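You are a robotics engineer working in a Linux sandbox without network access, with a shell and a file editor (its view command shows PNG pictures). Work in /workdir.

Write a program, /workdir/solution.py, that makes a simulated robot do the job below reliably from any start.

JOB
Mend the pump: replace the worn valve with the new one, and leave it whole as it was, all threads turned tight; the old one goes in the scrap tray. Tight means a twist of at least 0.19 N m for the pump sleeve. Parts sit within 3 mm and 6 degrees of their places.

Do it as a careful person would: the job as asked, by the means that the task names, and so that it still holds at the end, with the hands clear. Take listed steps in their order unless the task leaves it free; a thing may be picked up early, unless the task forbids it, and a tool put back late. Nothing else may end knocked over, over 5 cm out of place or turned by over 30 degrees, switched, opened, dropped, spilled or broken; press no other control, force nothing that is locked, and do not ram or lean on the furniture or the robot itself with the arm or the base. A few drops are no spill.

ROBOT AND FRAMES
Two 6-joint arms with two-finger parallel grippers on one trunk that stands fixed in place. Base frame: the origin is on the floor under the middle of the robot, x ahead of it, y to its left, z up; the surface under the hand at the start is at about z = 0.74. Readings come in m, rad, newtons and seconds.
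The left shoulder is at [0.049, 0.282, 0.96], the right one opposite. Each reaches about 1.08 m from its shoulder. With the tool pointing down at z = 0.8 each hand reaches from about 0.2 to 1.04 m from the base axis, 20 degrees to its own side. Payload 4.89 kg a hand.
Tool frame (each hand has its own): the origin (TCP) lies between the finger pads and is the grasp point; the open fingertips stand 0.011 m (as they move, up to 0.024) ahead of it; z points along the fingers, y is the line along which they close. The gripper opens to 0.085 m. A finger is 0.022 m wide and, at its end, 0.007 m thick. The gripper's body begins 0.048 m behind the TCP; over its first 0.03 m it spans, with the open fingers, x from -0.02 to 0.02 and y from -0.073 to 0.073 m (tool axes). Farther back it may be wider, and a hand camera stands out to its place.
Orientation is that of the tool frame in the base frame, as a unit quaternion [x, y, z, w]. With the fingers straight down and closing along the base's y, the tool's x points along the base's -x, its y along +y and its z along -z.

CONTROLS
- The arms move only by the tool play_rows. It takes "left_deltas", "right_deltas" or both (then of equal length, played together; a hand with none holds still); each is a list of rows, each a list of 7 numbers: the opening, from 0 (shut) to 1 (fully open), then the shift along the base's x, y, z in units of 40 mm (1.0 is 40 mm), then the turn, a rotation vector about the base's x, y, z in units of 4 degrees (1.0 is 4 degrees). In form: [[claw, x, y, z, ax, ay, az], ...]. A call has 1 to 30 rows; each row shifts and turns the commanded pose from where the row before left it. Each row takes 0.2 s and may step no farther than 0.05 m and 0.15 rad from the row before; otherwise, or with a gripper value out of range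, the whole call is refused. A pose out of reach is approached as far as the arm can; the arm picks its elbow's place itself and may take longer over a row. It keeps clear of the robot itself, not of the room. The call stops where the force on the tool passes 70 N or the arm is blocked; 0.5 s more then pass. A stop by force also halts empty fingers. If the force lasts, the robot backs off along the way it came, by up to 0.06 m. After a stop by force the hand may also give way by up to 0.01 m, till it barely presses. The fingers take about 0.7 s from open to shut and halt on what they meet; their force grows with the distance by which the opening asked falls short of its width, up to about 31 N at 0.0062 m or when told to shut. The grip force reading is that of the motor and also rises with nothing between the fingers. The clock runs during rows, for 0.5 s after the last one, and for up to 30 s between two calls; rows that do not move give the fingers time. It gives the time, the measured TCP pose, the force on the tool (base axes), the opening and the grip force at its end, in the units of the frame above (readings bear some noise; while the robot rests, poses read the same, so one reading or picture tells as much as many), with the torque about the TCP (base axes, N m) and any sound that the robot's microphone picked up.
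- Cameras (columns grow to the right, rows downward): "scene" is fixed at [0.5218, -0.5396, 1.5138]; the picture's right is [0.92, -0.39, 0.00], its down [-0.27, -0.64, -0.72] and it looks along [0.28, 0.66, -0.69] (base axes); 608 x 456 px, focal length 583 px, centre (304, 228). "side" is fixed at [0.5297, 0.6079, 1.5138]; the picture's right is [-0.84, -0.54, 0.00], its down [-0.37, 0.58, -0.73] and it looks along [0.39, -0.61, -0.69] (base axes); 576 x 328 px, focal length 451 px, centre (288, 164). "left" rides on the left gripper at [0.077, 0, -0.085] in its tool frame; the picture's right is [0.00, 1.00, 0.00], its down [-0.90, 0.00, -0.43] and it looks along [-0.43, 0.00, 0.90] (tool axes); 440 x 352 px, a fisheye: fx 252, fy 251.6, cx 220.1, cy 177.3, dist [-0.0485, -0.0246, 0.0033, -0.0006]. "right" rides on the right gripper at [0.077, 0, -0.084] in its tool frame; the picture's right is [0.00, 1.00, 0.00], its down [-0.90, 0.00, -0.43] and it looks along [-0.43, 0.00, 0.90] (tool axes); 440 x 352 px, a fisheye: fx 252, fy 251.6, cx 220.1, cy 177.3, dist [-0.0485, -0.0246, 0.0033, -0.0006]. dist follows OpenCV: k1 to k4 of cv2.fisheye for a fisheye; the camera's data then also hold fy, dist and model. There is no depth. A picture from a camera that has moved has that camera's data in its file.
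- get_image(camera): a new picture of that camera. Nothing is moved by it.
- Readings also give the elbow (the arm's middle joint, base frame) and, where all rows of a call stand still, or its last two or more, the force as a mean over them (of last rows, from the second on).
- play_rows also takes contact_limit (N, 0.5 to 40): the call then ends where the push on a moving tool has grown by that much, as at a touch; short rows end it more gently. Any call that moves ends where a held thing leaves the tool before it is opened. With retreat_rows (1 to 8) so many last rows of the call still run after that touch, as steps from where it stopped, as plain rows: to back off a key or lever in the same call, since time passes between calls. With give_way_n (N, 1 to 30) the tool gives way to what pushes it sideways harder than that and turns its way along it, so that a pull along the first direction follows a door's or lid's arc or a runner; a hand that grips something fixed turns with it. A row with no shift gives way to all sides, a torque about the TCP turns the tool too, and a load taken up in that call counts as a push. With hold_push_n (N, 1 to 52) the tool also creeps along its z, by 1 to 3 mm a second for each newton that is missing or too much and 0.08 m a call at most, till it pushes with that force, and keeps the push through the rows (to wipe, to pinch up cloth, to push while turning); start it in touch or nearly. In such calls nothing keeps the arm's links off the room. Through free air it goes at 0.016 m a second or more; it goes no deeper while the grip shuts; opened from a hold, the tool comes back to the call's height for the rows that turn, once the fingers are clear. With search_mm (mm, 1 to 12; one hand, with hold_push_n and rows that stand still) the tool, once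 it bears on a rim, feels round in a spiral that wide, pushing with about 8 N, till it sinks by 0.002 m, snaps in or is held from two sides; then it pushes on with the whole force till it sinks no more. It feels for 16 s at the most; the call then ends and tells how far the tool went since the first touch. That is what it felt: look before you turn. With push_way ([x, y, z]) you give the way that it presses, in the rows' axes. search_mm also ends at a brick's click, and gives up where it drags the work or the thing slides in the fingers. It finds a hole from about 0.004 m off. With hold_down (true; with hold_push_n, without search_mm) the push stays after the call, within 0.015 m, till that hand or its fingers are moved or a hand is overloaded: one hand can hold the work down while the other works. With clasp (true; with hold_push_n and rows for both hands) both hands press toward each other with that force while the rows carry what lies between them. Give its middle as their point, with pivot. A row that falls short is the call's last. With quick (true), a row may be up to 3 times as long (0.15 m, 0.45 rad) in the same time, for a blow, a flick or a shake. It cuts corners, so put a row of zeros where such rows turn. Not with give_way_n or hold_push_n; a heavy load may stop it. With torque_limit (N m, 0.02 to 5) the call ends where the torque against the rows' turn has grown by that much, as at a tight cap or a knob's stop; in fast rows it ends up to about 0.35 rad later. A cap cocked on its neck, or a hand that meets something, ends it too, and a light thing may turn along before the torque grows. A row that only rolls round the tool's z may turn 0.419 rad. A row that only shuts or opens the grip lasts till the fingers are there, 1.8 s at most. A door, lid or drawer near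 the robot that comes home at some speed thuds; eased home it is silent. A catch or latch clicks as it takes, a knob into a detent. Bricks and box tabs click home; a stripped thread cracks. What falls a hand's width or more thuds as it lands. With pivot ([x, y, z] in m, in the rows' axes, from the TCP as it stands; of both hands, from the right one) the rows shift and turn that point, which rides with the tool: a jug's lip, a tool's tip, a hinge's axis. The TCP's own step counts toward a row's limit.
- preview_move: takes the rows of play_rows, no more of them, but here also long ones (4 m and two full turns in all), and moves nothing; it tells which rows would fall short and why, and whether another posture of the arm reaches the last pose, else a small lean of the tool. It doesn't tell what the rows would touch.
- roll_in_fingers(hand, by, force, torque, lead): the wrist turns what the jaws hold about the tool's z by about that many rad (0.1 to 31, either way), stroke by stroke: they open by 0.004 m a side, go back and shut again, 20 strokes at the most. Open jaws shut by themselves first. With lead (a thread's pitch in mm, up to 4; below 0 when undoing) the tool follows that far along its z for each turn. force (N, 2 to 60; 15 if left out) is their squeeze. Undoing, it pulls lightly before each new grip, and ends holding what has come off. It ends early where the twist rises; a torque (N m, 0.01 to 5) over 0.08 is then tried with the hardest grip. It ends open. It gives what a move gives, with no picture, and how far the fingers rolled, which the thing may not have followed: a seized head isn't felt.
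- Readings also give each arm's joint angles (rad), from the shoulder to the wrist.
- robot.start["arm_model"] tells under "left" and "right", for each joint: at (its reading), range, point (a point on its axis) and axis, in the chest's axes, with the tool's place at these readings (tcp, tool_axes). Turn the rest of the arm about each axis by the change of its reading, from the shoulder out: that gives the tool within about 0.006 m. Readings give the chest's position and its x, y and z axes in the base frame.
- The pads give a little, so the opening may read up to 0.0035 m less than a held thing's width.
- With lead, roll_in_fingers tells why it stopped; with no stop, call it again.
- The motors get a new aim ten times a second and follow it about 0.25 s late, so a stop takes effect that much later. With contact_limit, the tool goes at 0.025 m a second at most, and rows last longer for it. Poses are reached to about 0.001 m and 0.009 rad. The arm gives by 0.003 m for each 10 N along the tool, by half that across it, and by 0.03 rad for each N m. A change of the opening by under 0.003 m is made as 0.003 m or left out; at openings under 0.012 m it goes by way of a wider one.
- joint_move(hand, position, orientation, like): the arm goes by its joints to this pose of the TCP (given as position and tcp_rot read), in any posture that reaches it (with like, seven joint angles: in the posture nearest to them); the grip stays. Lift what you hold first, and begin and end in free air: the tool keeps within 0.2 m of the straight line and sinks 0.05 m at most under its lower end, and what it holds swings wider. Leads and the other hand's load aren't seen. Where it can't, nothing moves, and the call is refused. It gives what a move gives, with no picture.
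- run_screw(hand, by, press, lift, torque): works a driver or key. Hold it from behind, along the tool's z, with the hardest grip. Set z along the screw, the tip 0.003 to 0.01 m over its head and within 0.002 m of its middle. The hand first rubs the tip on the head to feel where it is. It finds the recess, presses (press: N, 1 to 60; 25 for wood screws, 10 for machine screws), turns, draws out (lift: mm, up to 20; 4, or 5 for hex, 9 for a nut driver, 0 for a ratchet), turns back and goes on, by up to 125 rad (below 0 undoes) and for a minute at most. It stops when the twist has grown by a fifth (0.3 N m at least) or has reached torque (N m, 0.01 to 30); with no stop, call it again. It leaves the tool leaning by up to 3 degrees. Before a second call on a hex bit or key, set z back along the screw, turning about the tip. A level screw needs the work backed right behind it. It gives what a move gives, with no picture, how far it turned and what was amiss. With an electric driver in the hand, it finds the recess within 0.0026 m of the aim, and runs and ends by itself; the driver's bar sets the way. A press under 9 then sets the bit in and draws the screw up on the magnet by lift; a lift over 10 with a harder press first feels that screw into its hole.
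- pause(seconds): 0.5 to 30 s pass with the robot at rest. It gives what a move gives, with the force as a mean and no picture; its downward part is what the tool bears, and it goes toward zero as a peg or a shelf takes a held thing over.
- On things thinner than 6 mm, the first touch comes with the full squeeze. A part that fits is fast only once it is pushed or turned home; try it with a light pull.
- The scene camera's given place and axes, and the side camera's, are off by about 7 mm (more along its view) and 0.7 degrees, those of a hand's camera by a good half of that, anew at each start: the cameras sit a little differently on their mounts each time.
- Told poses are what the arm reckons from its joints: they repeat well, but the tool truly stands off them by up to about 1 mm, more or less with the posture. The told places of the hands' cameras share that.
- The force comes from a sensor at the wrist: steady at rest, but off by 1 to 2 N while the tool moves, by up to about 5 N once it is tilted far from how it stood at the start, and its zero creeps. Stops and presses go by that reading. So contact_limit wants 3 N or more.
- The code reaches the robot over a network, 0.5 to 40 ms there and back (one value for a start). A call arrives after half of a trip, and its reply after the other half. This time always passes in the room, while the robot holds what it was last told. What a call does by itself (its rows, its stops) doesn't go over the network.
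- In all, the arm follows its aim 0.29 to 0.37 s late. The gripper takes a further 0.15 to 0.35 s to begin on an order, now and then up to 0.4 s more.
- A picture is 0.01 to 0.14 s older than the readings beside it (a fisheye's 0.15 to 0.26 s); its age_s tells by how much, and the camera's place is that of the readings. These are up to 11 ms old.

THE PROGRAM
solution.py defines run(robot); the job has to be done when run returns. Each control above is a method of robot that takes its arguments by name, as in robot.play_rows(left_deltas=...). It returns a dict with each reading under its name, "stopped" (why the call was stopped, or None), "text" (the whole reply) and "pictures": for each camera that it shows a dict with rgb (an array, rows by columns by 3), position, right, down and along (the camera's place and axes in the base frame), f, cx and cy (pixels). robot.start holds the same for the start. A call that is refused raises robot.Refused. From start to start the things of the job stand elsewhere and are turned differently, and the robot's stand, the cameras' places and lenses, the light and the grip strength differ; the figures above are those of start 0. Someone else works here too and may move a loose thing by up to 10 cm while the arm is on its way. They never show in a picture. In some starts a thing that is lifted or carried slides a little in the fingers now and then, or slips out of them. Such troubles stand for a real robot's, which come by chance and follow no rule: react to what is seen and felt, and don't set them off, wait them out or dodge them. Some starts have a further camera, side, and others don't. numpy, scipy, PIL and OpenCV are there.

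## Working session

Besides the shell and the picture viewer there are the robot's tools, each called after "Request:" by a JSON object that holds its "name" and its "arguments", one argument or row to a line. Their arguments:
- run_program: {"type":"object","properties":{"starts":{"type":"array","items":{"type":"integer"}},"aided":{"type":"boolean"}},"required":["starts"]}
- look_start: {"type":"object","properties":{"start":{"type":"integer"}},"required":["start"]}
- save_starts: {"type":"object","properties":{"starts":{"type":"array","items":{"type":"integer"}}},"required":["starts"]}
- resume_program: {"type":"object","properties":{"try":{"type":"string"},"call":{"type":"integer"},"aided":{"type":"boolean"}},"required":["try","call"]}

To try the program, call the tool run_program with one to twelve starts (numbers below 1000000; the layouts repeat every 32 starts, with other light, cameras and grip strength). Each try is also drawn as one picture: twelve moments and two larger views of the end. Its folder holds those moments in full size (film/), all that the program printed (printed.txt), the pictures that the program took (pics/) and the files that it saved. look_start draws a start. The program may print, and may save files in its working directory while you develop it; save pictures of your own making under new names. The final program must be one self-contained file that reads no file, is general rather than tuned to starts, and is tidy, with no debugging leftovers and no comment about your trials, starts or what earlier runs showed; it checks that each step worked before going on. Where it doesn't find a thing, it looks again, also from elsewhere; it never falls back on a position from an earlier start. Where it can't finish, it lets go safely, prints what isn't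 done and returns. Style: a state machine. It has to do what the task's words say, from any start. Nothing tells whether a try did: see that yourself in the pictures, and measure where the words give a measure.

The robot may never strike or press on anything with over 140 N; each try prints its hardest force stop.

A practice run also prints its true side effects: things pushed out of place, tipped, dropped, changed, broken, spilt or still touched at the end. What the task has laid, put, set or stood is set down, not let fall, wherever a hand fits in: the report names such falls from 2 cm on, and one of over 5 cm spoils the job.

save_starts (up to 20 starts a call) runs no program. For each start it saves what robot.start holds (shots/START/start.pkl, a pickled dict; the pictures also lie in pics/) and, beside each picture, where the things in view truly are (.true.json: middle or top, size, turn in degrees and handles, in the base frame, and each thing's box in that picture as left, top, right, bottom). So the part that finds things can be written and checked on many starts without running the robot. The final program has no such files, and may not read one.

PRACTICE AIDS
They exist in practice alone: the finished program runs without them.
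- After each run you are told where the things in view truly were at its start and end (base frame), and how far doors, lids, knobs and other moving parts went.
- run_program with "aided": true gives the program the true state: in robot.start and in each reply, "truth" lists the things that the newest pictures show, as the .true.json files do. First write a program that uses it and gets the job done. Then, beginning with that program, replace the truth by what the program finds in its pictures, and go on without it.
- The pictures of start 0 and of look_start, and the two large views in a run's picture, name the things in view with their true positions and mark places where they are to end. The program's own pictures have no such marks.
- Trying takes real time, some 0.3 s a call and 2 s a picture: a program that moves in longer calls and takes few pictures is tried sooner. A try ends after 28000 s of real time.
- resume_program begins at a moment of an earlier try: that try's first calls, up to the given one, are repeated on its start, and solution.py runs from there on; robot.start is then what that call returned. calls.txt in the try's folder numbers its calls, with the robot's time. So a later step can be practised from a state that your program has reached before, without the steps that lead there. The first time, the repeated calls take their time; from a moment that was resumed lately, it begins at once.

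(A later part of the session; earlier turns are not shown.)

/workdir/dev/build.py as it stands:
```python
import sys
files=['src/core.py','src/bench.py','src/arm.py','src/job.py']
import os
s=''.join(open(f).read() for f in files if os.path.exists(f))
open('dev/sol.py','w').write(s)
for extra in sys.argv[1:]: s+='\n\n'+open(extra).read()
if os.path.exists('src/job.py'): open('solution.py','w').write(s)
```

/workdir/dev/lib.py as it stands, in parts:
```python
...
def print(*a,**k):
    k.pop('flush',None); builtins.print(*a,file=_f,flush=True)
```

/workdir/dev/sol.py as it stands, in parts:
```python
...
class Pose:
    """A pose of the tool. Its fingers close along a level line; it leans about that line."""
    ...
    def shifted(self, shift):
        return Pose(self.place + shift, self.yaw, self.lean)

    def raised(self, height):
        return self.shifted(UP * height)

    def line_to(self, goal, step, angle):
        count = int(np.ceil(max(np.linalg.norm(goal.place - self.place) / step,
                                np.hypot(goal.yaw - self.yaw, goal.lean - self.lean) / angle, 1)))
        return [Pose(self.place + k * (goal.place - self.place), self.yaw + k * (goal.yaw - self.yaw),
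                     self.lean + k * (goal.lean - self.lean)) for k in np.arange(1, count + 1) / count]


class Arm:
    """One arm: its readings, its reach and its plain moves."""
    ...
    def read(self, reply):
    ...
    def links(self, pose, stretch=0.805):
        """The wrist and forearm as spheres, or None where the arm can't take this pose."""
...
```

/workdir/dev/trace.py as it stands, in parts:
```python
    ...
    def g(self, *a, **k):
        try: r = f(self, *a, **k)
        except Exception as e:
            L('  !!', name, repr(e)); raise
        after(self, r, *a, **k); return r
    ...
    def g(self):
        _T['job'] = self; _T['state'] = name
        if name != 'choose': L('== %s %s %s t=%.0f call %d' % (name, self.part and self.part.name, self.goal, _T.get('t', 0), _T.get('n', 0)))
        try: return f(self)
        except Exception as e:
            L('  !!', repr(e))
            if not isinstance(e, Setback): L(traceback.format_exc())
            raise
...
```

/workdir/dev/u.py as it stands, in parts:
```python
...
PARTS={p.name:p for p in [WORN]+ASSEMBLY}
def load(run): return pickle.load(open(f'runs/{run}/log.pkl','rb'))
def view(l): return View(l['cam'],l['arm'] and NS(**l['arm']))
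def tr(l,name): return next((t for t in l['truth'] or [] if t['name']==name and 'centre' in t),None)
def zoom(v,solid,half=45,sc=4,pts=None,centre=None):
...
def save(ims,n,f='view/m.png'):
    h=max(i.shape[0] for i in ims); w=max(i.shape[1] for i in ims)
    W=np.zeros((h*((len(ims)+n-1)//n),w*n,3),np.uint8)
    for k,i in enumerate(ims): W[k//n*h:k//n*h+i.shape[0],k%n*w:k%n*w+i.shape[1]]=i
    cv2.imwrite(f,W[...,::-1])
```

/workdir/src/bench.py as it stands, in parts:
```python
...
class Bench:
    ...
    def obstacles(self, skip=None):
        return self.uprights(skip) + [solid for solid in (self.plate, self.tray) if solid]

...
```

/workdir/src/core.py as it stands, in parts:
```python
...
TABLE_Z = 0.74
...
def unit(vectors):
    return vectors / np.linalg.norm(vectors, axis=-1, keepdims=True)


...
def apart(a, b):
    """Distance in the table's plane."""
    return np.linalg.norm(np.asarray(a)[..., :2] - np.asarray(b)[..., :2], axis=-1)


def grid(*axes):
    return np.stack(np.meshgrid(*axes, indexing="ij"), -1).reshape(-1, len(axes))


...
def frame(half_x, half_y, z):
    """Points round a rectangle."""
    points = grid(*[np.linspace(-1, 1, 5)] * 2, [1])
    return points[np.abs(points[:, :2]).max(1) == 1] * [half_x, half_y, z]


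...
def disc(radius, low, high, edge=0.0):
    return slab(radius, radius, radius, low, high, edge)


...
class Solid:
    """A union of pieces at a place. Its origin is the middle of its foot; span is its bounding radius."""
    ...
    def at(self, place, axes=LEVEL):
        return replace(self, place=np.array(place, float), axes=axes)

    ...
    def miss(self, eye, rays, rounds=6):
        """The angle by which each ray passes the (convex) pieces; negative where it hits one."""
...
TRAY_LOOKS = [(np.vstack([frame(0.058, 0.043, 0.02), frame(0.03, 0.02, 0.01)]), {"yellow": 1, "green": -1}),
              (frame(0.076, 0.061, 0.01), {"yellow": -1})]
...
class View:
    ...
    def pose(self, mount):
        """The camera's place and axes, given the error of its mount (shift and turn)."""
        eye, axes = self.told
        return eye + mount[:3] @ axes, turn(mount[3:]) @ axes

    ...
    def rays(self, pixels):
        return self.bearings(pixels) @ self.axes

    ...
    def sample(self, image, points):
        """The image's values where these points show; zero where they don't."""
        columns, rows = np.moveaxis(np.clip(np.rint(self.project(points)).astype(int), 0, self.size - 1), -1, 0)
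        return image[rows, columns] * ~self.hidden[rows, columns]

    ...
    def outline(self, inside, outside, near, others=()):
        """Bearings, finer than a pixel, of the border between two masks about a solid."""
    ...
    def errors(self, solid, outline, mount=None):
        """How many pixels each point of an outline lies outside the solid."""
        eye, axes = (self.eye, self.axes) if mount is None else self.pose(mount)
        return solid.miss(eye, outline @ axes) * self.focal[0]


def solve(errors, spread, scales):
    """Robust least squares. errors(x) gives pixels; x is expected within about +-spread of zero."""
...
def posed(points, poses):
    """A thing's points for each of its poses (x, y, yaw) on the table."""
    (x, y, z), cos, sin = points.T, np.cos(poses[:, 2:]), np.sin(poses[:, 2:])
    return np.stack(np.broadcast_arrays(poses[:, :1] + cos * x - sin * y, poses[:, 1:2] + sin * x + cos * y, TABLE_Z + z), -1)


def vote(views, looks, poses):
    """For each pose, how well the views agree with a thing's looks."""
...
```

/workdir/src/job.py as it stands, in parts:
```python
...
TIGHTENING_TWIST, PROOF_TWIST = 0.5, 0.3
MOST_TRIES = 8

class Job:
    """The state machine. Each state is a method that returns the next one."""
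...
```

View /workdir/view/m.png

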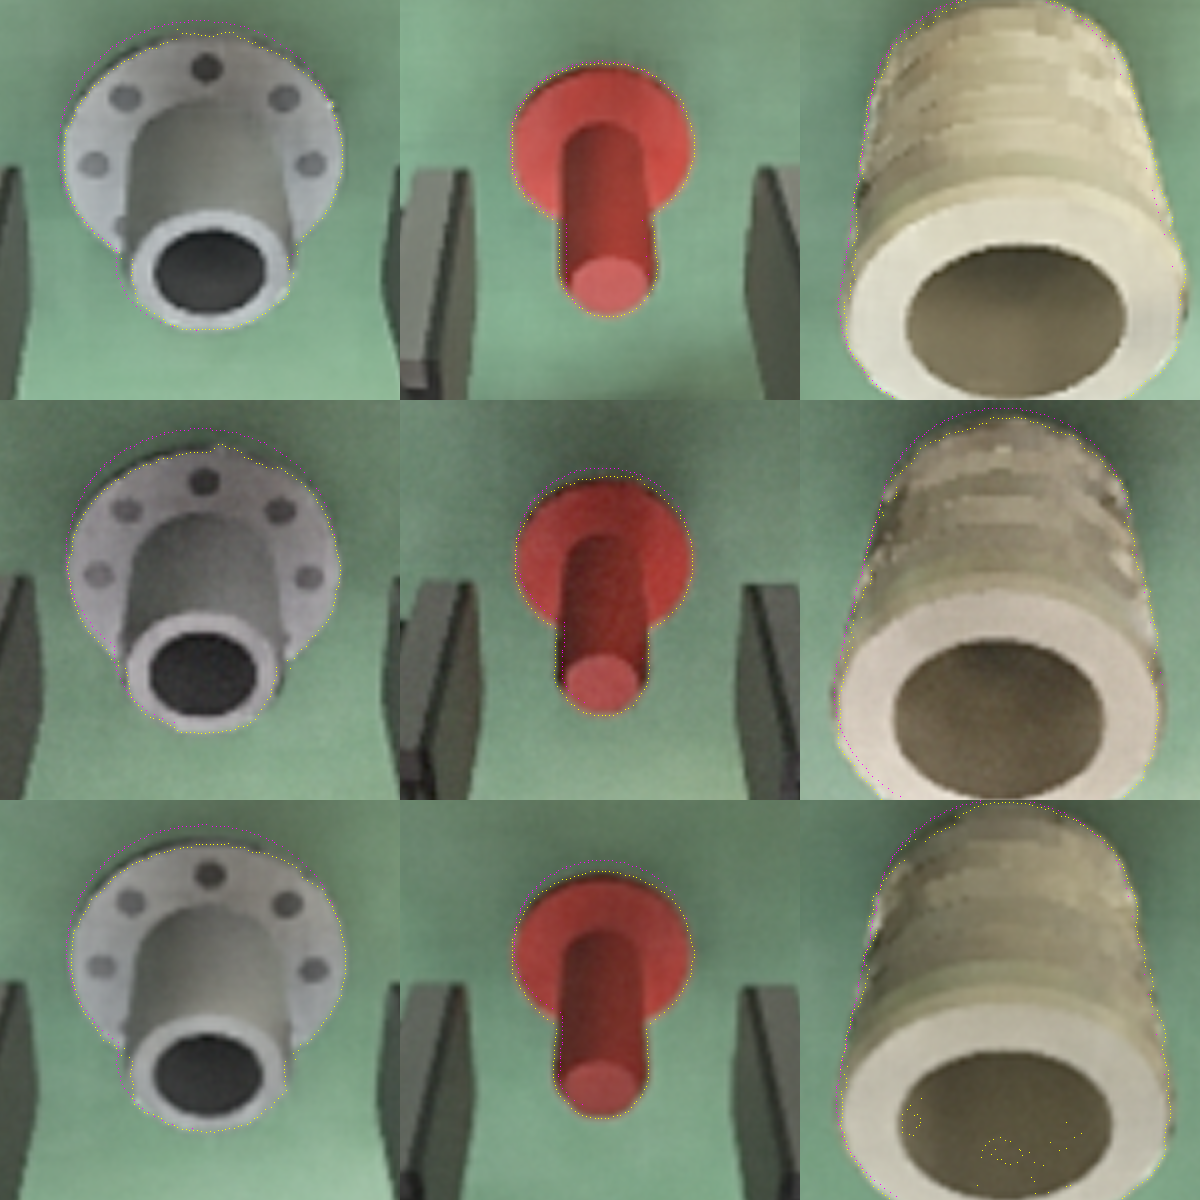

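```bash
cd /workdir && cat > /tmp/b.py <<'EOF'
exec(open('dev/u.py').read())
from multiprocessing import Pool
def job(run):
    L=load(run); out=[]
    for l in L:
        if l['state']!='pick_up' or not l['part'] or l['cam'] is None: continue
        t=tr(l,l['part'])
        if not t or t['tilt']: continue
        p=PARTS[l['part']]; v=view(l); row=[]
        for sh in (0,0.0015,0.003):
            st=[(r,sh,h,e) for r,lo,h,e in p.steps]
            s=Solid([disc(*q) for q in st],p.height,p.solid.span).at([*t['centre'][:2],TABLE_Z])
            o=v.outline(~v.ground,v.ground,s)
            x=solve(lambda x:v.errors(s.at(s.place+[*x,0]),o),[.004,.004],[12,6,3,2,1.5,1,1])
            e=v.errors(s.at(s.place+[*x,0]),o)
            row.append([*(x*1000),np.minimum(np.abs(e),3).mean()])
        out.append((l['part'],l['arm']['place'][2]>0.815,row))
    return out
runs=[r[5:] for r in glob.glob('runs/016_*')]
R=sum(Pool(6).map(job,runs),[])
for n in PARTS:
    for hi in (True,False):
        a=np.array([r for m,h,r in R if m==n and h==hi])
        if len(a): print(n,hi,len(a),a.mean(0).round(2).tolist(),a.std(0)[:,0].round(2))
EOF
nproc; python3 /tmp/b.py
```

```text
2
worn valve True 4 [[0.86, -0.84, 0.58], [0.19, -0.82, 0.67], [-0.73, -0.82, 0.87]] [0.74 0.76 0.81]
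worn valve False 4 [[1.98, -0.9, 1.45], [0.61, -0.93, 1.48], [-1.1, -0.98, 1.65]] [0.81 0.86 1.  ]
new valve True 14 [[1.01, 0.15, 0.65], [0.57, 0.21, 0.77], [0.06, 0.29, 0.94]] [0.74 0.69 0.81]
new valve False 14 [[1.47, 0.08, 1.28], [0.68, 0.22, 1.38], [-0.27, 0.38, 1.54]] [1.   0.89 1.26]
valve guide True 15 [[1.68, 0.38, 0.66], [1.41, 0.38, 0.54], [0.73, 0.38, 0.42]] [0.72 0.72 0.69]
valve guide False 15 [[2.19, 0.35, 1.11], [1.7, 0.35, 0.97], [0.83, 0.34, 0.85]] [0.72 0.7  0.77]
pump bellows True 11 [[1.03, 0.25, 0.74], [0.92, 0.26, 0.77], [0.82, 0.25, 0.83]] [0.7  0.74 0.76]
pump bellows False 11 [[1.33, 0.2, 1.15], [1.08, 0.19, 1.26], [0.96, 0.16, 1.39]] [0.71 0.77 0.86]
pump plunger True 11 [[0.29, 0.18, 0.26], [0.03, 0.18, 0.26], [-0.21, 0.19, 0.33]] [0.68 0.69 0.7 ]
pump plunger False 11 [[0.53, 0.13, 0.44], [0.1, 0.12, 0.46], [-0.41, 0.11, 0.63]] [0.69 0.71 0.74]
pump sleeve True 11 [[-0.02, 0.56, 1.98], [-0.36, 0.49, 1.93], [-0.56, 0.45, 1.89]] [0.64 0.67 0.67]
pump sleeve False 11 [[0.37, 0.33, 1.95], [0.01, 0.3, 1.95], [-0.24, 0.31, 1.99]] [0.66 0.71 0.81]
```

```bash
cd /workdir && cat >> dev/trace.py <<'EOF'
def _dump(j, **k):
    b = j.bench; S = lambda s: s and (s.place, s.axes)
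    d = dict(pump=b.pump, furn={n: S(getattr(b, n)) for n in ('plate', 'spout', 'tray', 'leaflet')}, stack=[p.name for p in b.stack],
             loose={p.name: S(s) for p, s in b.loose.items()}, bare=b.seen_bare, part=j.part and j.part.name, goal=j.goal,
             arms=[dict(side=a.side, base=a.base, pose=(a.pose.place, a.pose.yaw, a.pose.lean), held=a.held and a.held.name, in_hand=S(a.in_hand), width=a.width, opening=a.opening, held_width=a.held_width) for a in j.arms], **k)
    pickle.dump(d, open('fail_%d.pkl' % _T['n'], 'wb'))
_travel = Arm.travel
def _travel2(a, goal, bench, opening=None):
    try: return _travel(a, goal, bench, opening)
    except Setback as e:
        if 'no clear' in str(e): _dump(_T['job'], side=a.side, to=(goal.place, goal.yaw, goal.lean), opening=opening)
        raise
Arm.travel = _travel2
_plan = Job.plan
def _plan2(j, *a):
    try: return _plan(j, *a)
    except Setback as e: _dump(j); raise
Job.plan = _plan2
EOF
cat >> dev/u.py <<'EOF'
def restore(f):
    d=pickle.load(open(f,'rb')); st=pickle.load(open('shots/0/start.pkl','rb')); j=Job(NS(start=st)); b=j.bench
    b.pump=d['pump']; b.seen_bare=d['bare']; b.stack=[PARTS[n] for n in d['stack']]; b.loose={PARTS[n]:PARTS[n].solid.at(*s) for n,s in d['loose'].items()}
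    for n,s in d['furn'].items(): setattr(b,n,s and globals()[n.upper()].at(*s))
    for a,e in zip(j.arms,d['arms']):
        a.base=e['base']; a.pose=Pose(*e['pose']); a.place,a.axes=a.pose.place,a.pose.axes; a.held=PARTS.get(e['held']); a.in_hand=a.held and a.held.solid.at(*e['in_hand']); a.width=e['width']; a.opening=e['opening']; a.held_width=e['held_width']
        if a.side==d.get('side'): j.arm=a
    j.main_arm=min(j.arms,key=lambda a:apart(a.base,b.pump)); j.part=PARTS.get(d['part']); j.goal=d['goal']
    return j,d
EOF
sed -i 's/^MOST_TRIES = 8/MOST_TRIES = 8/' src/job.py; cat > /tmp/stop.py <<'EOF'
_rec = Job.recover
def recover(self):
    if 'no clear' in str(self.trouble): return None
    return _rec(self)
Job.recover = recover
_to = Job.take_off
def take_off(self):
    if self.main_arm.side == 'left': return None
    return _to(self)
Job.take_off = take_off
EOF
python3 dev/build.py dev/trace.py /tmp/stop.py
```

```text
(no output)
```

Request:
{"name": "run_program", "arguments": {
  "starts": [114,111,117,98],
  "aided": true
}}

```text
start 114: the program ran to its end; ended at 156 s after 65 calls; force stops 0; side effects: pump knob is still touched; picture: runs/017_start114/film.png
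truly, at the start (base frame, m): new valve middle [0.739, -0.224, 0.757], turned 111.0 degrees; pump plunger middle [0.81, -0.3, 0.875], turned 90.0 degrees; pump sleeve middle [0.81, -0.3, 0.842], turned 90.0 degrees; scrap tray top [0.846, -0.124, 0.744], turned 102.0 degrees; pump leaflet middle [0.583, -0.326, 0.873], turned 92.0 degrees
truly, at the end (base frame, m): new valve middle [0.739, -0.224, 0.757], turned 111.0 degrees; pump bellows middle [0.81, -0.3, 0.842], turned 90.0 degrees; pump plunger middle [0.81, -0.3, 0.9], turned 90.0 degrees; pump sleeve middle [0.81, -0.43, 0.771], turned 95.0 degrees; scrap tray top [0.846, -0.124, 0.744], turned 102.0 degrees; pump leaflet middle [0.583, -0.326, 0.873], turned 92.0 degrees; scrap tray middle [0.846, -0.124, 0.751], turned 102.0 degrees

start 111: the program ran to its end; ended at 46 s after 34 calls; force stops 0; side effects: none; picture: runs/017_start111/film.png
truly, at the start (base frame, m): new valve middle [0.952, -0.03, 0.757], turned -161.0 degrees; pump plunger middle [0.84, 0.15, 0.875], turned -90.0 degrees; pump sleeve middle [0.84, 0.15, 0.842], turned -90.0 degrees; scrap tray top [0.867, -0.15, 0.744], turned -118.0 degrees
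truly, at the end (base frame, m): new valve middle [0.952, -0.03, 0.757], turned -161.0 degrees; pump plunger middle [0.84, 0.15, 0.875], turned -90.0 degrees; pump sleeve middle [0.84, 0.15, 0.842], turned -90.0 degrees; scrap tray top [0.867, -0.15, 0.744], turned -118.0 degrees; scrap tray middle [0.867, -0.15, 0.751], turned -118.0 degrees; pump leaflet middle [1.155, 0.123, 0.873], turned -95.0 degrees

start 117: the program ran to its end; ended at 40 s after 28 calls; force stops 0; side effects: none; picture: runs/017_start117/film.png
truly, at the start (base frame, m): new valve middle [0.896, -0.187, 0.757], turned -27.0 degrees; pump plunger middle [0.79, 0.05, 0.875], turned -90.0 degrees; pump sleeve middle [0.79, 0.05, 0.842], turned -90.0 degrees; scrap tray top [0.658, -0.05, 0.744], turned -154.0 degrees; scrap tray middle [0.658, -0.05, 0.751], turned -154.0 degrees
truly, at the end (base frame, m): new valve middle [0.896, -0.187, 0.757], turned -27.0 degrees; pump plunger middle [0.79, 0.05, 0.875], turned -90.0 degrees; pump sleeve middle [0.79, 0.05, 0.842], turned -90.0 degrees; scrap tray top [0.658, -0.05, 0.744], turned -154.0 degrees; scrap tray middle [0.658, -0.05, 0.751], turned -154.0 degrees; pump leaflet middle [1.045, 0.161, 0.873], turned -106.0 degrees

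start 98: the program ran to its end; ended at 43 s after 33 calls; force stops 0; side effects: none; picture: runs/017_start98/film.png
truly, at the start (base frame, m): new valve middle [0.894, 0.008, 0.757], turned -131.0 degrees; pump plunger middle [0.79, 0.1, 0.875], turned -90.0 degrees; pump sleeve middle [0.79, 0.1, 0.842], turned -90.0 degrees; scrap tray top [0.708, -0.167, 0.744], turned -151.0 degrees; scrap tray middle [0.708, -0.167, 0.751], turned -151.0 degrees
truly, at the end (base frame, m): new valve middle [0.894, 0.008, 0.757], turned -131.0 degrees; pump plunger middle [0.79, 0.1, 0.875], turned -90.0 degrees; pump sleeve middle [0.79, 0.1, 0.842], turned -90.0 degrees; scrap tray top [0.708, -0.167, 0.744], turned -151.0 degrees; pump leaflet middle [1.129, 0.19, 0.873], turned -85.0 degrees; scrap tray middle [0.708, -0.167, 0.751], turned -151.0 degrees
```

```bash
cd /workdir && cat > /tmp/c.py <<'EOF'
exec(open('dev/u.py').read())
for f in sorted(glob.glob('runs/017_*/fail*.pkl')):
    j,d=restore(f); a=j.arm; g=Pose(*d['to']); b=j.bench
    solids=b.obstacles(a.held); load_=a.in_hand.place + a.held.hull @ a.in_hand.axes.T if a.held else ()
    room=lambda p:a.room(p,a.width,solids,load_)
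    print(f,a.side,a.held and a.held.name,a.place,np.degrees([a.pose.yaw,a.pose.lean]),'->',g.place,np.degrees([g.yaw,g.lean]),'rooms',round(room(a.pose),4),round(room(g),4))
    def over(pose, z):
        pose = pose.raised(z - pose.place[2])
        for _ in range(15):
            if a.links(pose) is not None: break
            pose = pose.shifted(0.01 * unit((a.base - pose.place) * [1, 1, 0]))
        return pose
    for z in np.arange(max(a.place[2],g.place[2]),1.25,0.06):
        w=[a.pose,over(a.pose,z),over(g,z),g]
        print('  z %.2f'%z,[round(min(room(p) for p in x.line_to(y,.015,.15)),3) for x,y in zip(w,w[1:])])
ims=[]
for run in ['016_start100','016_start117','016_start99']:
    L=load(run); name='pump sleeve'
    ls=[l for l in L if l['state']=='pick_up' and l['part']==name]
    l=ls[-2]; v=view(l); t=tr(l,name); p=PARTS[name]
    s=p.solid.at([*t['centre'][:2],TABLE_Z]); o=v.outline(~v.ground,v.ground,s); ims.append(zoom(v,s,66,3,o))
save(ims,3)
EOF
python3 /tmp/c.py
```

```text
runs/017_start111/fail_34.pkl left None [0.94 0.01 0.89] [104.77  29.86] -> [ 0.87 -0.03  0.87] [  0. -20.] rooms 0.0632 0.0488
  z 0.89 [np.float64(0.063), -1.0, np.float64(0.049)]
  z 0.95 [np.float64(0.074), -1.0, np.float64(0.049)]
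  z 1.01 [np.float64(0.075), -1.0, np.float64(0.049)]
  z 1.07 [np.float64(0.076), -1.0, np.float64(0.049)]
  z 1.13 [np.float64(0.076), -1.0, np.float64(0.049)]
  z 1.19 [np.float64(0.075), -1.0, np.float64(0.049)]
  z 1.25 [np.float64(0.076), -1.0, np.float64(0.049)]
runs/017_start114/fail_65.pkl right pump plunger [ 0.81 -0.3   0.92] [-0.09 -9.76] -> [ 0.84 -0.61  0.84] [  0.   -10.21] rooms 0.0173 0.008
  z 0.92 [np.float64(0.017), np.float64(0.012), np.float64(0.005)]
  z 0.98 [np.float64(0.023), np.float64(0.026), np.float64(0.006)]
  z 1.04 [np.float64(0.023), np.float64(0.036), np.float64(0.006)]
  z 1.10 [np.float64(0.024), np.float64(0.05), np.float64(0.006)]
  z 1.16 [np.float64(0.024), np.float64(0.069), np.float64(0.006)]
  z 1.22 [np.float64(0.024), np.float64(0.084), np.float64(0.006)]
runs/017_start117/fail_28.pkl left None [0.72 0.05 0.96] [0.11 0.11] -> [ 0.87 -0.14  0.89] [105.  30.] rooms 0.0821 0.0466
  z 0.96 [np.float64(0.082), -1.0, np.float64(0.047)]
  z 1.02 [np.float64(0.094), -1.0, np.float64(0.047)]
  z 1.08 [np.float64(0.094), -1.0, np.float64(0.047)]
  z 1.14 [np.float64(0.094), -1.0, np.float64(0.047)]
  z 1.20 [np.float64(0.093), -1.0, np.float64(0.047)]
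runs/017_start98/fail_33.pkl left None [0.9  0.03 0.89] [89.96 19.79] -> [0.85 0.01 0.88] [  0. -10.] rooms 0.0509 0.0297
  z 0.89 [np.float64(0.051), -1.0, np.float64(0.03)]
  z 0.95 [np.float64(0.056), -1.0, np.float64(0.03)]
  z 1.01 [np.float64(0.056), -1.0, np.float64(0.03)]
  z 1.07 [np.float64(0.055), -1.0, np.float64(0.03)]
  z 1.13 [np.float64(0.055), -1.0, np.float64(0.03)]
  z 1.19 [np.float64(0.054), -1.0, np.float64(0.03)]
```

View /workdir/view/m.png

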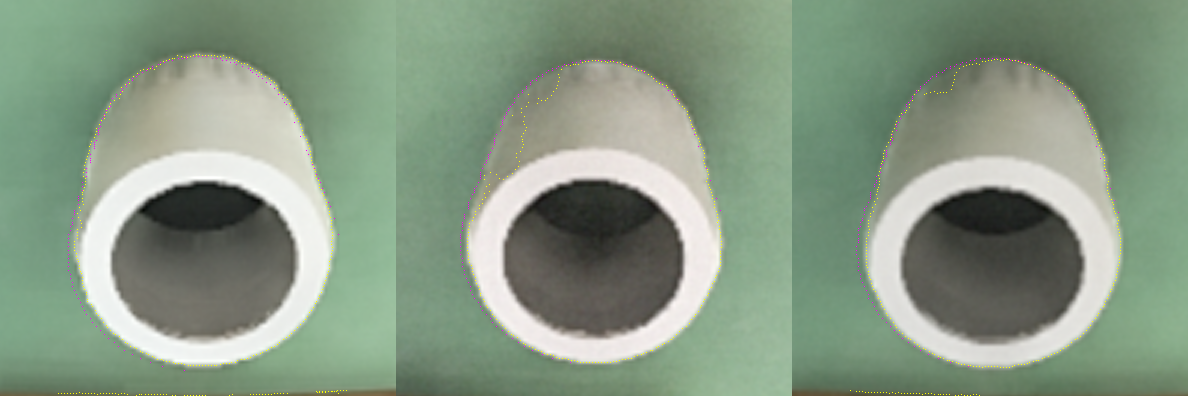

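```bash
cd /workdir && cat > /tmp/d.py <<'EOF'
exec(open('dev/u.py').read())
L=load('016_start115')
print({t['name'] for l in L for t in l['truth'] or []})
for l in L:
    t=tr(l,'pump sleeve')
    if t: print(l['n'],l['state'],t['yaw'],t['centre'],t['tilt'],end=' | ')
from collections import defaultdict
D=defaultdict(list)
for run in [r[5:] for r in glob.glob('runs/016_*')]:
    for l in load(run):
        if l['state'] not in('pick_up','set_down') : continue
        t=tr(l,l['part'])
        if not t or t['tilt'] or t['centre'][2]>0.78: continue
        p=PARTS[l['part']]; v=view(l); s=p.solid.at([*t['centre'][:2],t['foot_top_z'][0]])
        pixels = v.pixels(np.indices(v.hidden.shape).sum(0) % 2 == 0, s)
        errors = s.miss(v.eye, v.rays(pixels), 4) * v.focal[0]
        inside, around = (tuple(pixels[chosen, ::-1].T) for chosen in (errors < -1, (errors > 2) & (errors < 5)))
        D[p.name].append([v.ground[inside].mean(),v.green[inside].mean(),v.ground[around].mean()])
print()
for n,a in D.items(): a=np.array(a); print(n,len(a),a.mean(0),a.max(0),a.min(0))
EOF
python3 /tmp/d.py
```

```text
{'pump plunger', 'pump bellows', 'scrap tray', 'pump leaflet', 'worn valve', 'pump sleeve', 'valve guide', 'new valve'}
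6 survey -90.0 [0.79, 0.1, 0.842] 0 | 8 survey -90.0 [0.79, 0.1, 0.842] 0 | 9 survey -90.0 [0.79, 0.1, 0.842] 0 | 10 survey -90.0 [0.79, 0.1, 0.842] 0 | 13 measure -90.0 [0.79, 0.1, 0.842] 0 | 16 measure -90.0 [0.79, 0.1, 0.842] 0 | 19 measure -90.0 [0.79, 0.1, 0.842] 0 | 22 measure -90.0 [0.79, 0.1, 0.842] 0 | 25 measure -90.0 [0.79, 0.1, 0.842] 0 | 28 search -90.0 [0.79, 0.1, 0.842] 0 | 33 search -90.0 [0.79, 0.1, 0.842] 0 | 36 search -90.0 [0.79, 0.1, 0.842] 0 | 41 take_off -90.0 [0.79, 0.1, 0.842] 0 | 58 set_down -95.0 [0.65, 0.098, 0.771] 0 | 61 take_off -95.0 [0.65, 0.098, 0.771] 0 | 77 set_down -95.0 [0.65, 0.098, 0.771] 0 | 82 take_off -95.0 [0.65, 0.098, 0.771] 0 | 98 set_down -95.0 [0.65, 0.098, 0.771] 0 | 101 take_off -95.0 [0.65, 0.098, 0.771] 0 | 117 set_down -95.0 [0.65, 0.098, 0.771] 0 | 120 take_off -95.0 [0.65, 0.098, 0.771] 0 | 129 set_down -95.0 [0.65, 0.098, 0.771] 0 | 138 set_down -95.0 [0.65, 0.098, 0.771] 0 | 141 pick_up -95.0 [0.65, 0.098, 0.771] 0 | 144 pick_up -95.0 [0.65, 0.098, 0.771] 0 | 159 set_down -95.0 [0.65, 0.098, 0.771] 0 | 162 pick_up -95.0 [0.65, 0.098, 0.771] 0 | 165 pick_up -95.0 [0.65, 0.098, 0.771] 0 | 189 pick_up -95.0 [0.65, 0.098, 0.771] 0 | 192 pick_up -95.0 [0.65, 0.098, 0.771] 0 | 207 set_down -95.0 [0.65, 0.098, 0.771] 0 | 210 pick_up -95.0 [0.65, 0.098, 0.771] 0 | 213 pick_up -95.0 [0.65, 0.098, 0.771] 0 | 234 pick_up -95.0 [0.65, 0.098, 0.771] 0 | 237 pick_up -95.0 [0.65, 0.098, 0.771] 0 | 258 pick_up -95.0 [0.65, 0.098, 0.771] 0 | 261 pick_up -95.0 [0.65, 0.098, 0.771] 0 | 281 pick_up -95.0 [0.65, 0.098, 0.771] 0 | 284 pick_up -95.0 [0.65, 0.098, 0.771] 0 | 310 inspect -96.0 [0.79, 0.1, 0.842] 0 | 
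pump sleeve 34 [0.03 0.03 0.97] [0.06 0.06 1.  ] [0.01 0.01 0.83]
pump plunger 33 [0.   0.   0.98] [0.02 0.02 1.  ] [0.  0.  0.8]
pump bellows 33 [0.03 0.   0.95] [0.14 0.03 1.  ] [0.   0.   0.89]
valve guide 45 [0.02 0.02 0.98] [0.07 0.07 1.  ] [0.   0.   0.86]
worn valve 23 [0.08 0.04 0.98] [0.14 0.14 1.  ] [0.   0.   0.81]
new valve 31 [0.01 0.01 0.85] [0.07 0.07 0.99] [0.   0.   0.39]
```

View /workdir/runs/016_start115/film.png

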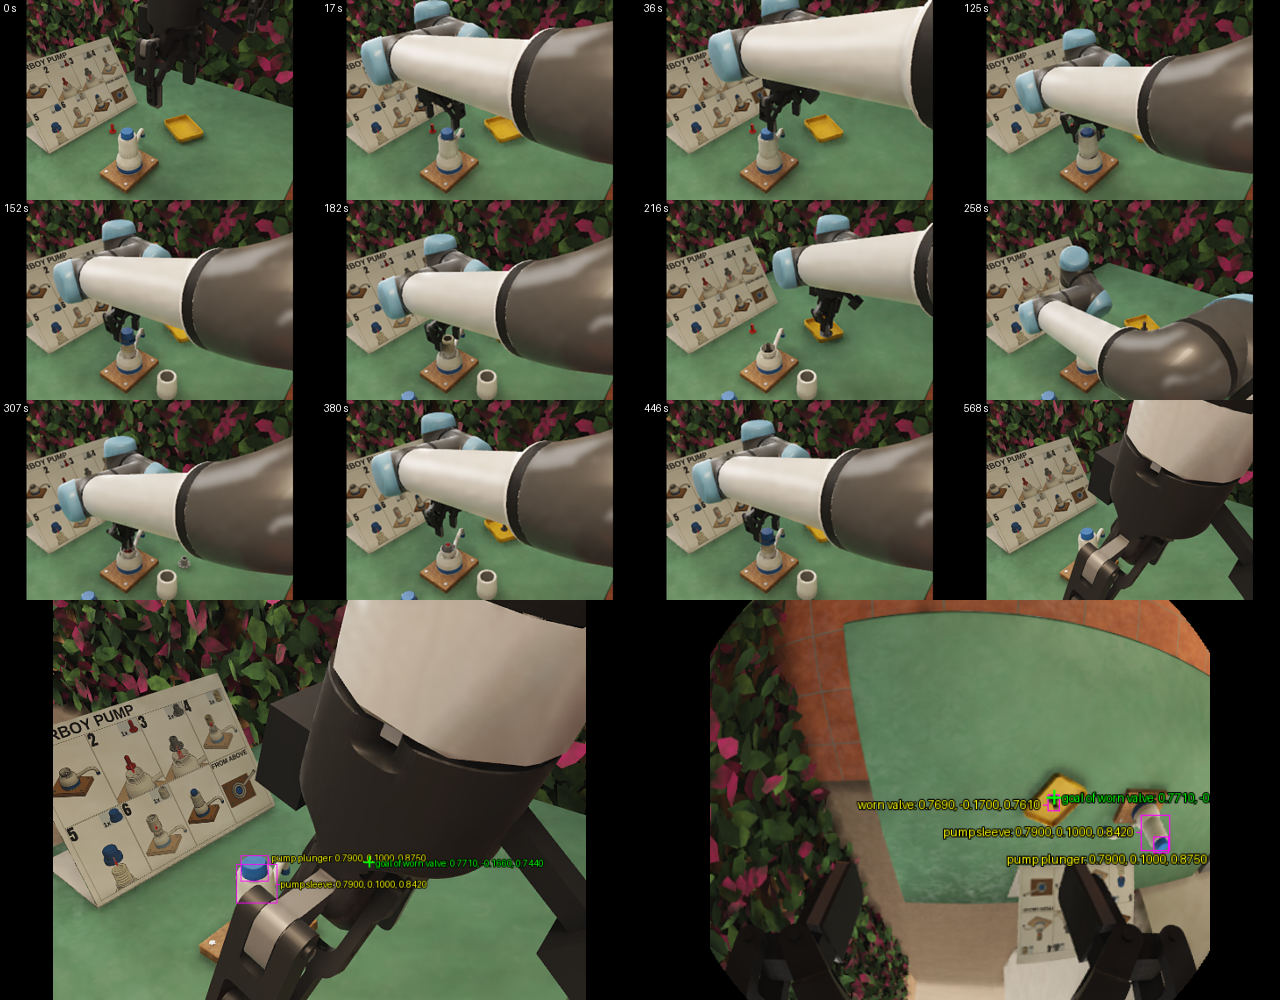

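```bash
cd /workdir && grep -B8 -A14 "tray False" runs/016_start120/log.txt | cut -c1-160; cat > /tmp/e.py <<'EOF'
exec(open('dev/u.py').read())
ims=[]
for run,st in (('016_start120','set_down'),('016_start111','inspect')):
    for l in load(run):
        if l['state']==st and l['part']=='worn valve':
            v=view(l); t=tr(l,'scrap tray')
            if not t: continue
            s=vote([v],TRAY_LOOKS,np.array([[*t['centre'][:2],np.radians(t['yaw'])],[*t['centre'][:2],np.radians(t['yaw']+90)]]))
            print(run,l['n'],s)
            im=v.rgb.astype(np.uint8); m=im.copy(); m[v.yellow]=(255,255,0); m[v.hidden]//=3; ims+=[im,m]
save(ims[-12:],4)
EOF
python3 /tmp/e.py
```

```text
   feel 0.0 off [0.4, -0.2] F [0.4, -0.4, 1.2] w 0.0099 yaw 0 lean 0 [0.63, 0.311, 0.757]
   track True at [0.6312, 0.3098, 0.757] tilt 0 az 0 err [1.2, -1.2, -0.0] truetilt 0
== pick_up worn valve tray t=257 call 132
   plan left tray [0.625 0.31  0.783] yaw 0 lean -20
   track True at [0.6312, 0.3096, 0.757] tilt 0 az 0 err [1.2, -1.4, -0.0] truetilt 0
   track True at [0.6319, 0.3094, 0.757] tilt 0 az -0 err [1.9, -1.6, -0.0] truetilt 0
   take True 0.0099 [8.4, -0.0, 42.0] y -0.4
== set_down worn valve tray t=268 call 141
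   tray False [ 0.859 -0.181  0.74 ] [0.861, -0.188, 0.751]
   tray True [ 0.862 -0.194  0.74 ] [0.861, -0.188, 0.751]
== set_down worn valve tray t=281 call 149
  !! Setback('there is no place for the worn valve')
== recover worn valve tray t=281 call 149
== set_down worn valve tray t=284 call 151
   feel -0.1 off [0.4, 0.6] F [-1.7, -0.4, 2.7] w 0.0099 yaw 0 lean -20 [0.629, 0.311, 0.757]
   track True at [0.6295, 0.3099, 0.757] tilt 0 az 0 err [0.5, -1.1, -0.0] truetilt 0
== pick_up worn valve tray t=300 call 161
   plan left tray [0.621 0.31  0.782] yaw 0 lean -30
   track True at [0.6293, 0.3098, 0.757] tilt 0 az -0 err [0.3, -1.2, -0.0] truetilt 0
   track True at [0.6308, 0.3098, 0.757] tilt 0 az 0 err [1.8, -1.2, -0.0] truetilt 0
   take True 0.0099 [12.4, -0.0, 41.2] y -0.3
== set_down worn valve tray t=311 call 170
   tray True [ 0.867 -0.194  0.74 ] [0.861, -0.188, 0.751]
016_start120 146 [ 0.47 -0.41]
016_start120 149 [ 0.41 -0.38]
016_start120 175 [ 0.22 -0.38]
016_start120 184 [ 0.38 -0.28]
016_start111 349 [ 0.25 -0.06]
```

View /workdir/view/m.png

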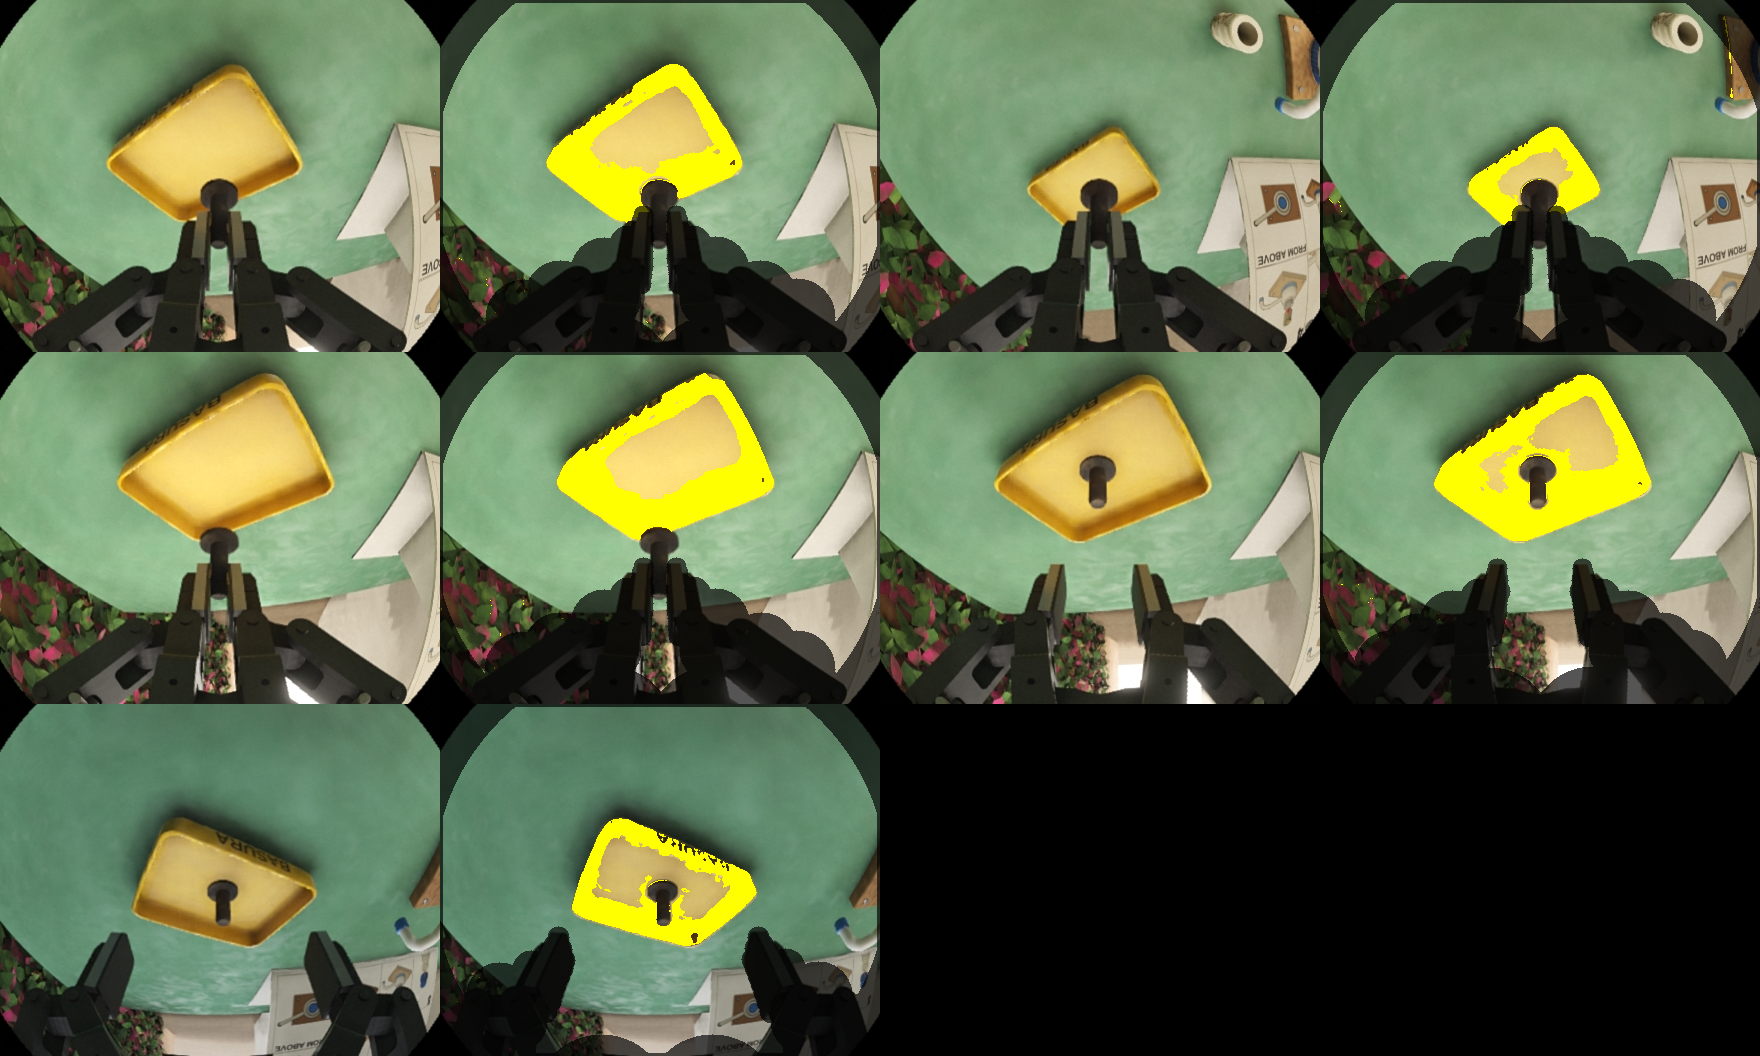

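```bash
cd /workdir && cat > /tmp/f.py <<'EOF'
exec(open('dev/u.py').read())
def chan(v):
    smooth = np.log(cv2.GaussianBlur(v.rgb, (0, 0), 0.7) + 4)
    red, blue, light = smooth[..., 0] - smooth[..., 1], smooth[..., 2] - smooth[..., 1], smooth[..., 1]
    top = grid(np.arange(0.45, 1.15, 0.01), np.arange(-0.6, 0.6, 0.01), [TABLE_Z])
    samples = np.stack([v.sample(c, top) for c in (red, blue, light)], 1)
    green = samples[(samples[:, 0] < -0.12) & (samples[:, 1] < -0.03) & (samples[:, 1] > -0.55)]
    t = np.median(green, axis=0); return red-t[0],blue-t[1],light-t[2]
for run in [r[5:] for r in sorted(glob.glob('runs/016_*'))]:
    L=load(run)
    for l in [l for l in L if l['state']=='set_down' and l['part']=='worn valve' and tr(l,'scrap tray')][-1:]:
        v=view(l); t=tr(l,'scrap tray'); c=chan(v)
        pose=np.array([[*t['centre'][:2],np.radians(t['yaw'])]])
        P=posed(frame(.035,.025,.004),pose)[0]
        a=np.stack([v.sample(x,P) for x in c],1)
        rows=[[round(v.sample(v.yellow|v.wood,posed(frame(.065+d,.05+d,.02),pose)[0]).mean(),2) for d in (-.005,0,.005,.01,.015,.02)]]
        print(run,t['size'],np.percentile(a,[20,80],axis=0).T.tolist().__repr__()[:0],np.percentile(a,20,axis=0),np.percentile(a,80,axis=0),'wood',v.sample(v.wood,P).mean().round(2),'yel',v.sample(v.yellow,P).mean().round(2),np.array(rows))
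EOF
python3 /tmp/f.py
```

```text
016_start100 [0.13, 0.1, 0.022]  [ 0.45 -0.55  0.16] [ 0.46 -0.45  0.19] wood 0.0 yel 1.0 [[0.81 0.5  0.   0.   0.   0.06]]
016_start101 [0.13, 0.1, 0.022]  [ 0.41 -0.48  0.2 ] [ 0.43 -0.38  0.24] wood 0.0 yel 0.94 [[0.94 0.62 0.   0.   0.   0.  ]]
016_start102 [0.13, 0.1, 0.022]  [ 0.52 -0.53  0.19] [ 0.53 -0.4   0.22] wood 0.0 yel 1.0 [[0.88 0.5  0.   0.   0.   0.  ]]
016_start111 [0.13, 0.1, 0.022]  [ 0.49 -0.36  0.2 ] [ 0.51 -0.26  0.27] wood 0.69 yel 0.25 [[1.   0.56 0.06 0.   0.   0.  ]]
016_start113 [0.13, 0.1, 0.022]  [ 0.48 -0.41  0.15] [ 0.5  -0.37  0.22] wood 0.12 yel 0.88 [[1.   0.56 0.   0.   0.   0.  ]]
016_start115 [0.13, 0.1, 0.022]  [ 0.5  -0.44  0.22] [ 0.5  -0.35  0.25] wood 0.25 yel 0.75 [[0.94 0.5  0.   0.   0.   0.  ]]
016_start117 [0.13, 0.1, 0.022]  [ 0.42 -0.54  0.12] [ 0.43 -0.49  0.14] wood 0.0 yel 1.0 [[0.88 0.44 0.   0.   0.   0.  ]]
016_start120 [0.13, 0.1, 0.022]  [ 0.37 -0.39  0.11] [ 0.39 -0.31  0.18] wood 0.0 yel 0.38 [[0.94 0.56 0.12 0.   0.   0.  ]]
016_start97 [0.13, 0.1, 0.022]  [ 0.48 -0.45  0.19] [ 0.5  -0.39  0.24] wood 0.0 yel 1.0 [[0.88 0.69 0.   0.   0.   0.  ]]
016_start98 [0.13, 0.1, 0.022]  [ 0.49 -0.67  0.13] [ 0.52 -0.59  0.2 ] wood 0.06 yel 0.94 [[0.94 0.5  0.   0.   0.   0.  ]]
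016_start99 [0.13, 0.1, 0.022]  [ 0.49 -0.52  0.19] [ 0.51 -0.45  0.26] wood 0.0 yel 1.0 [[0.88 0.62 0.   0.   0.   0.  ]]
```

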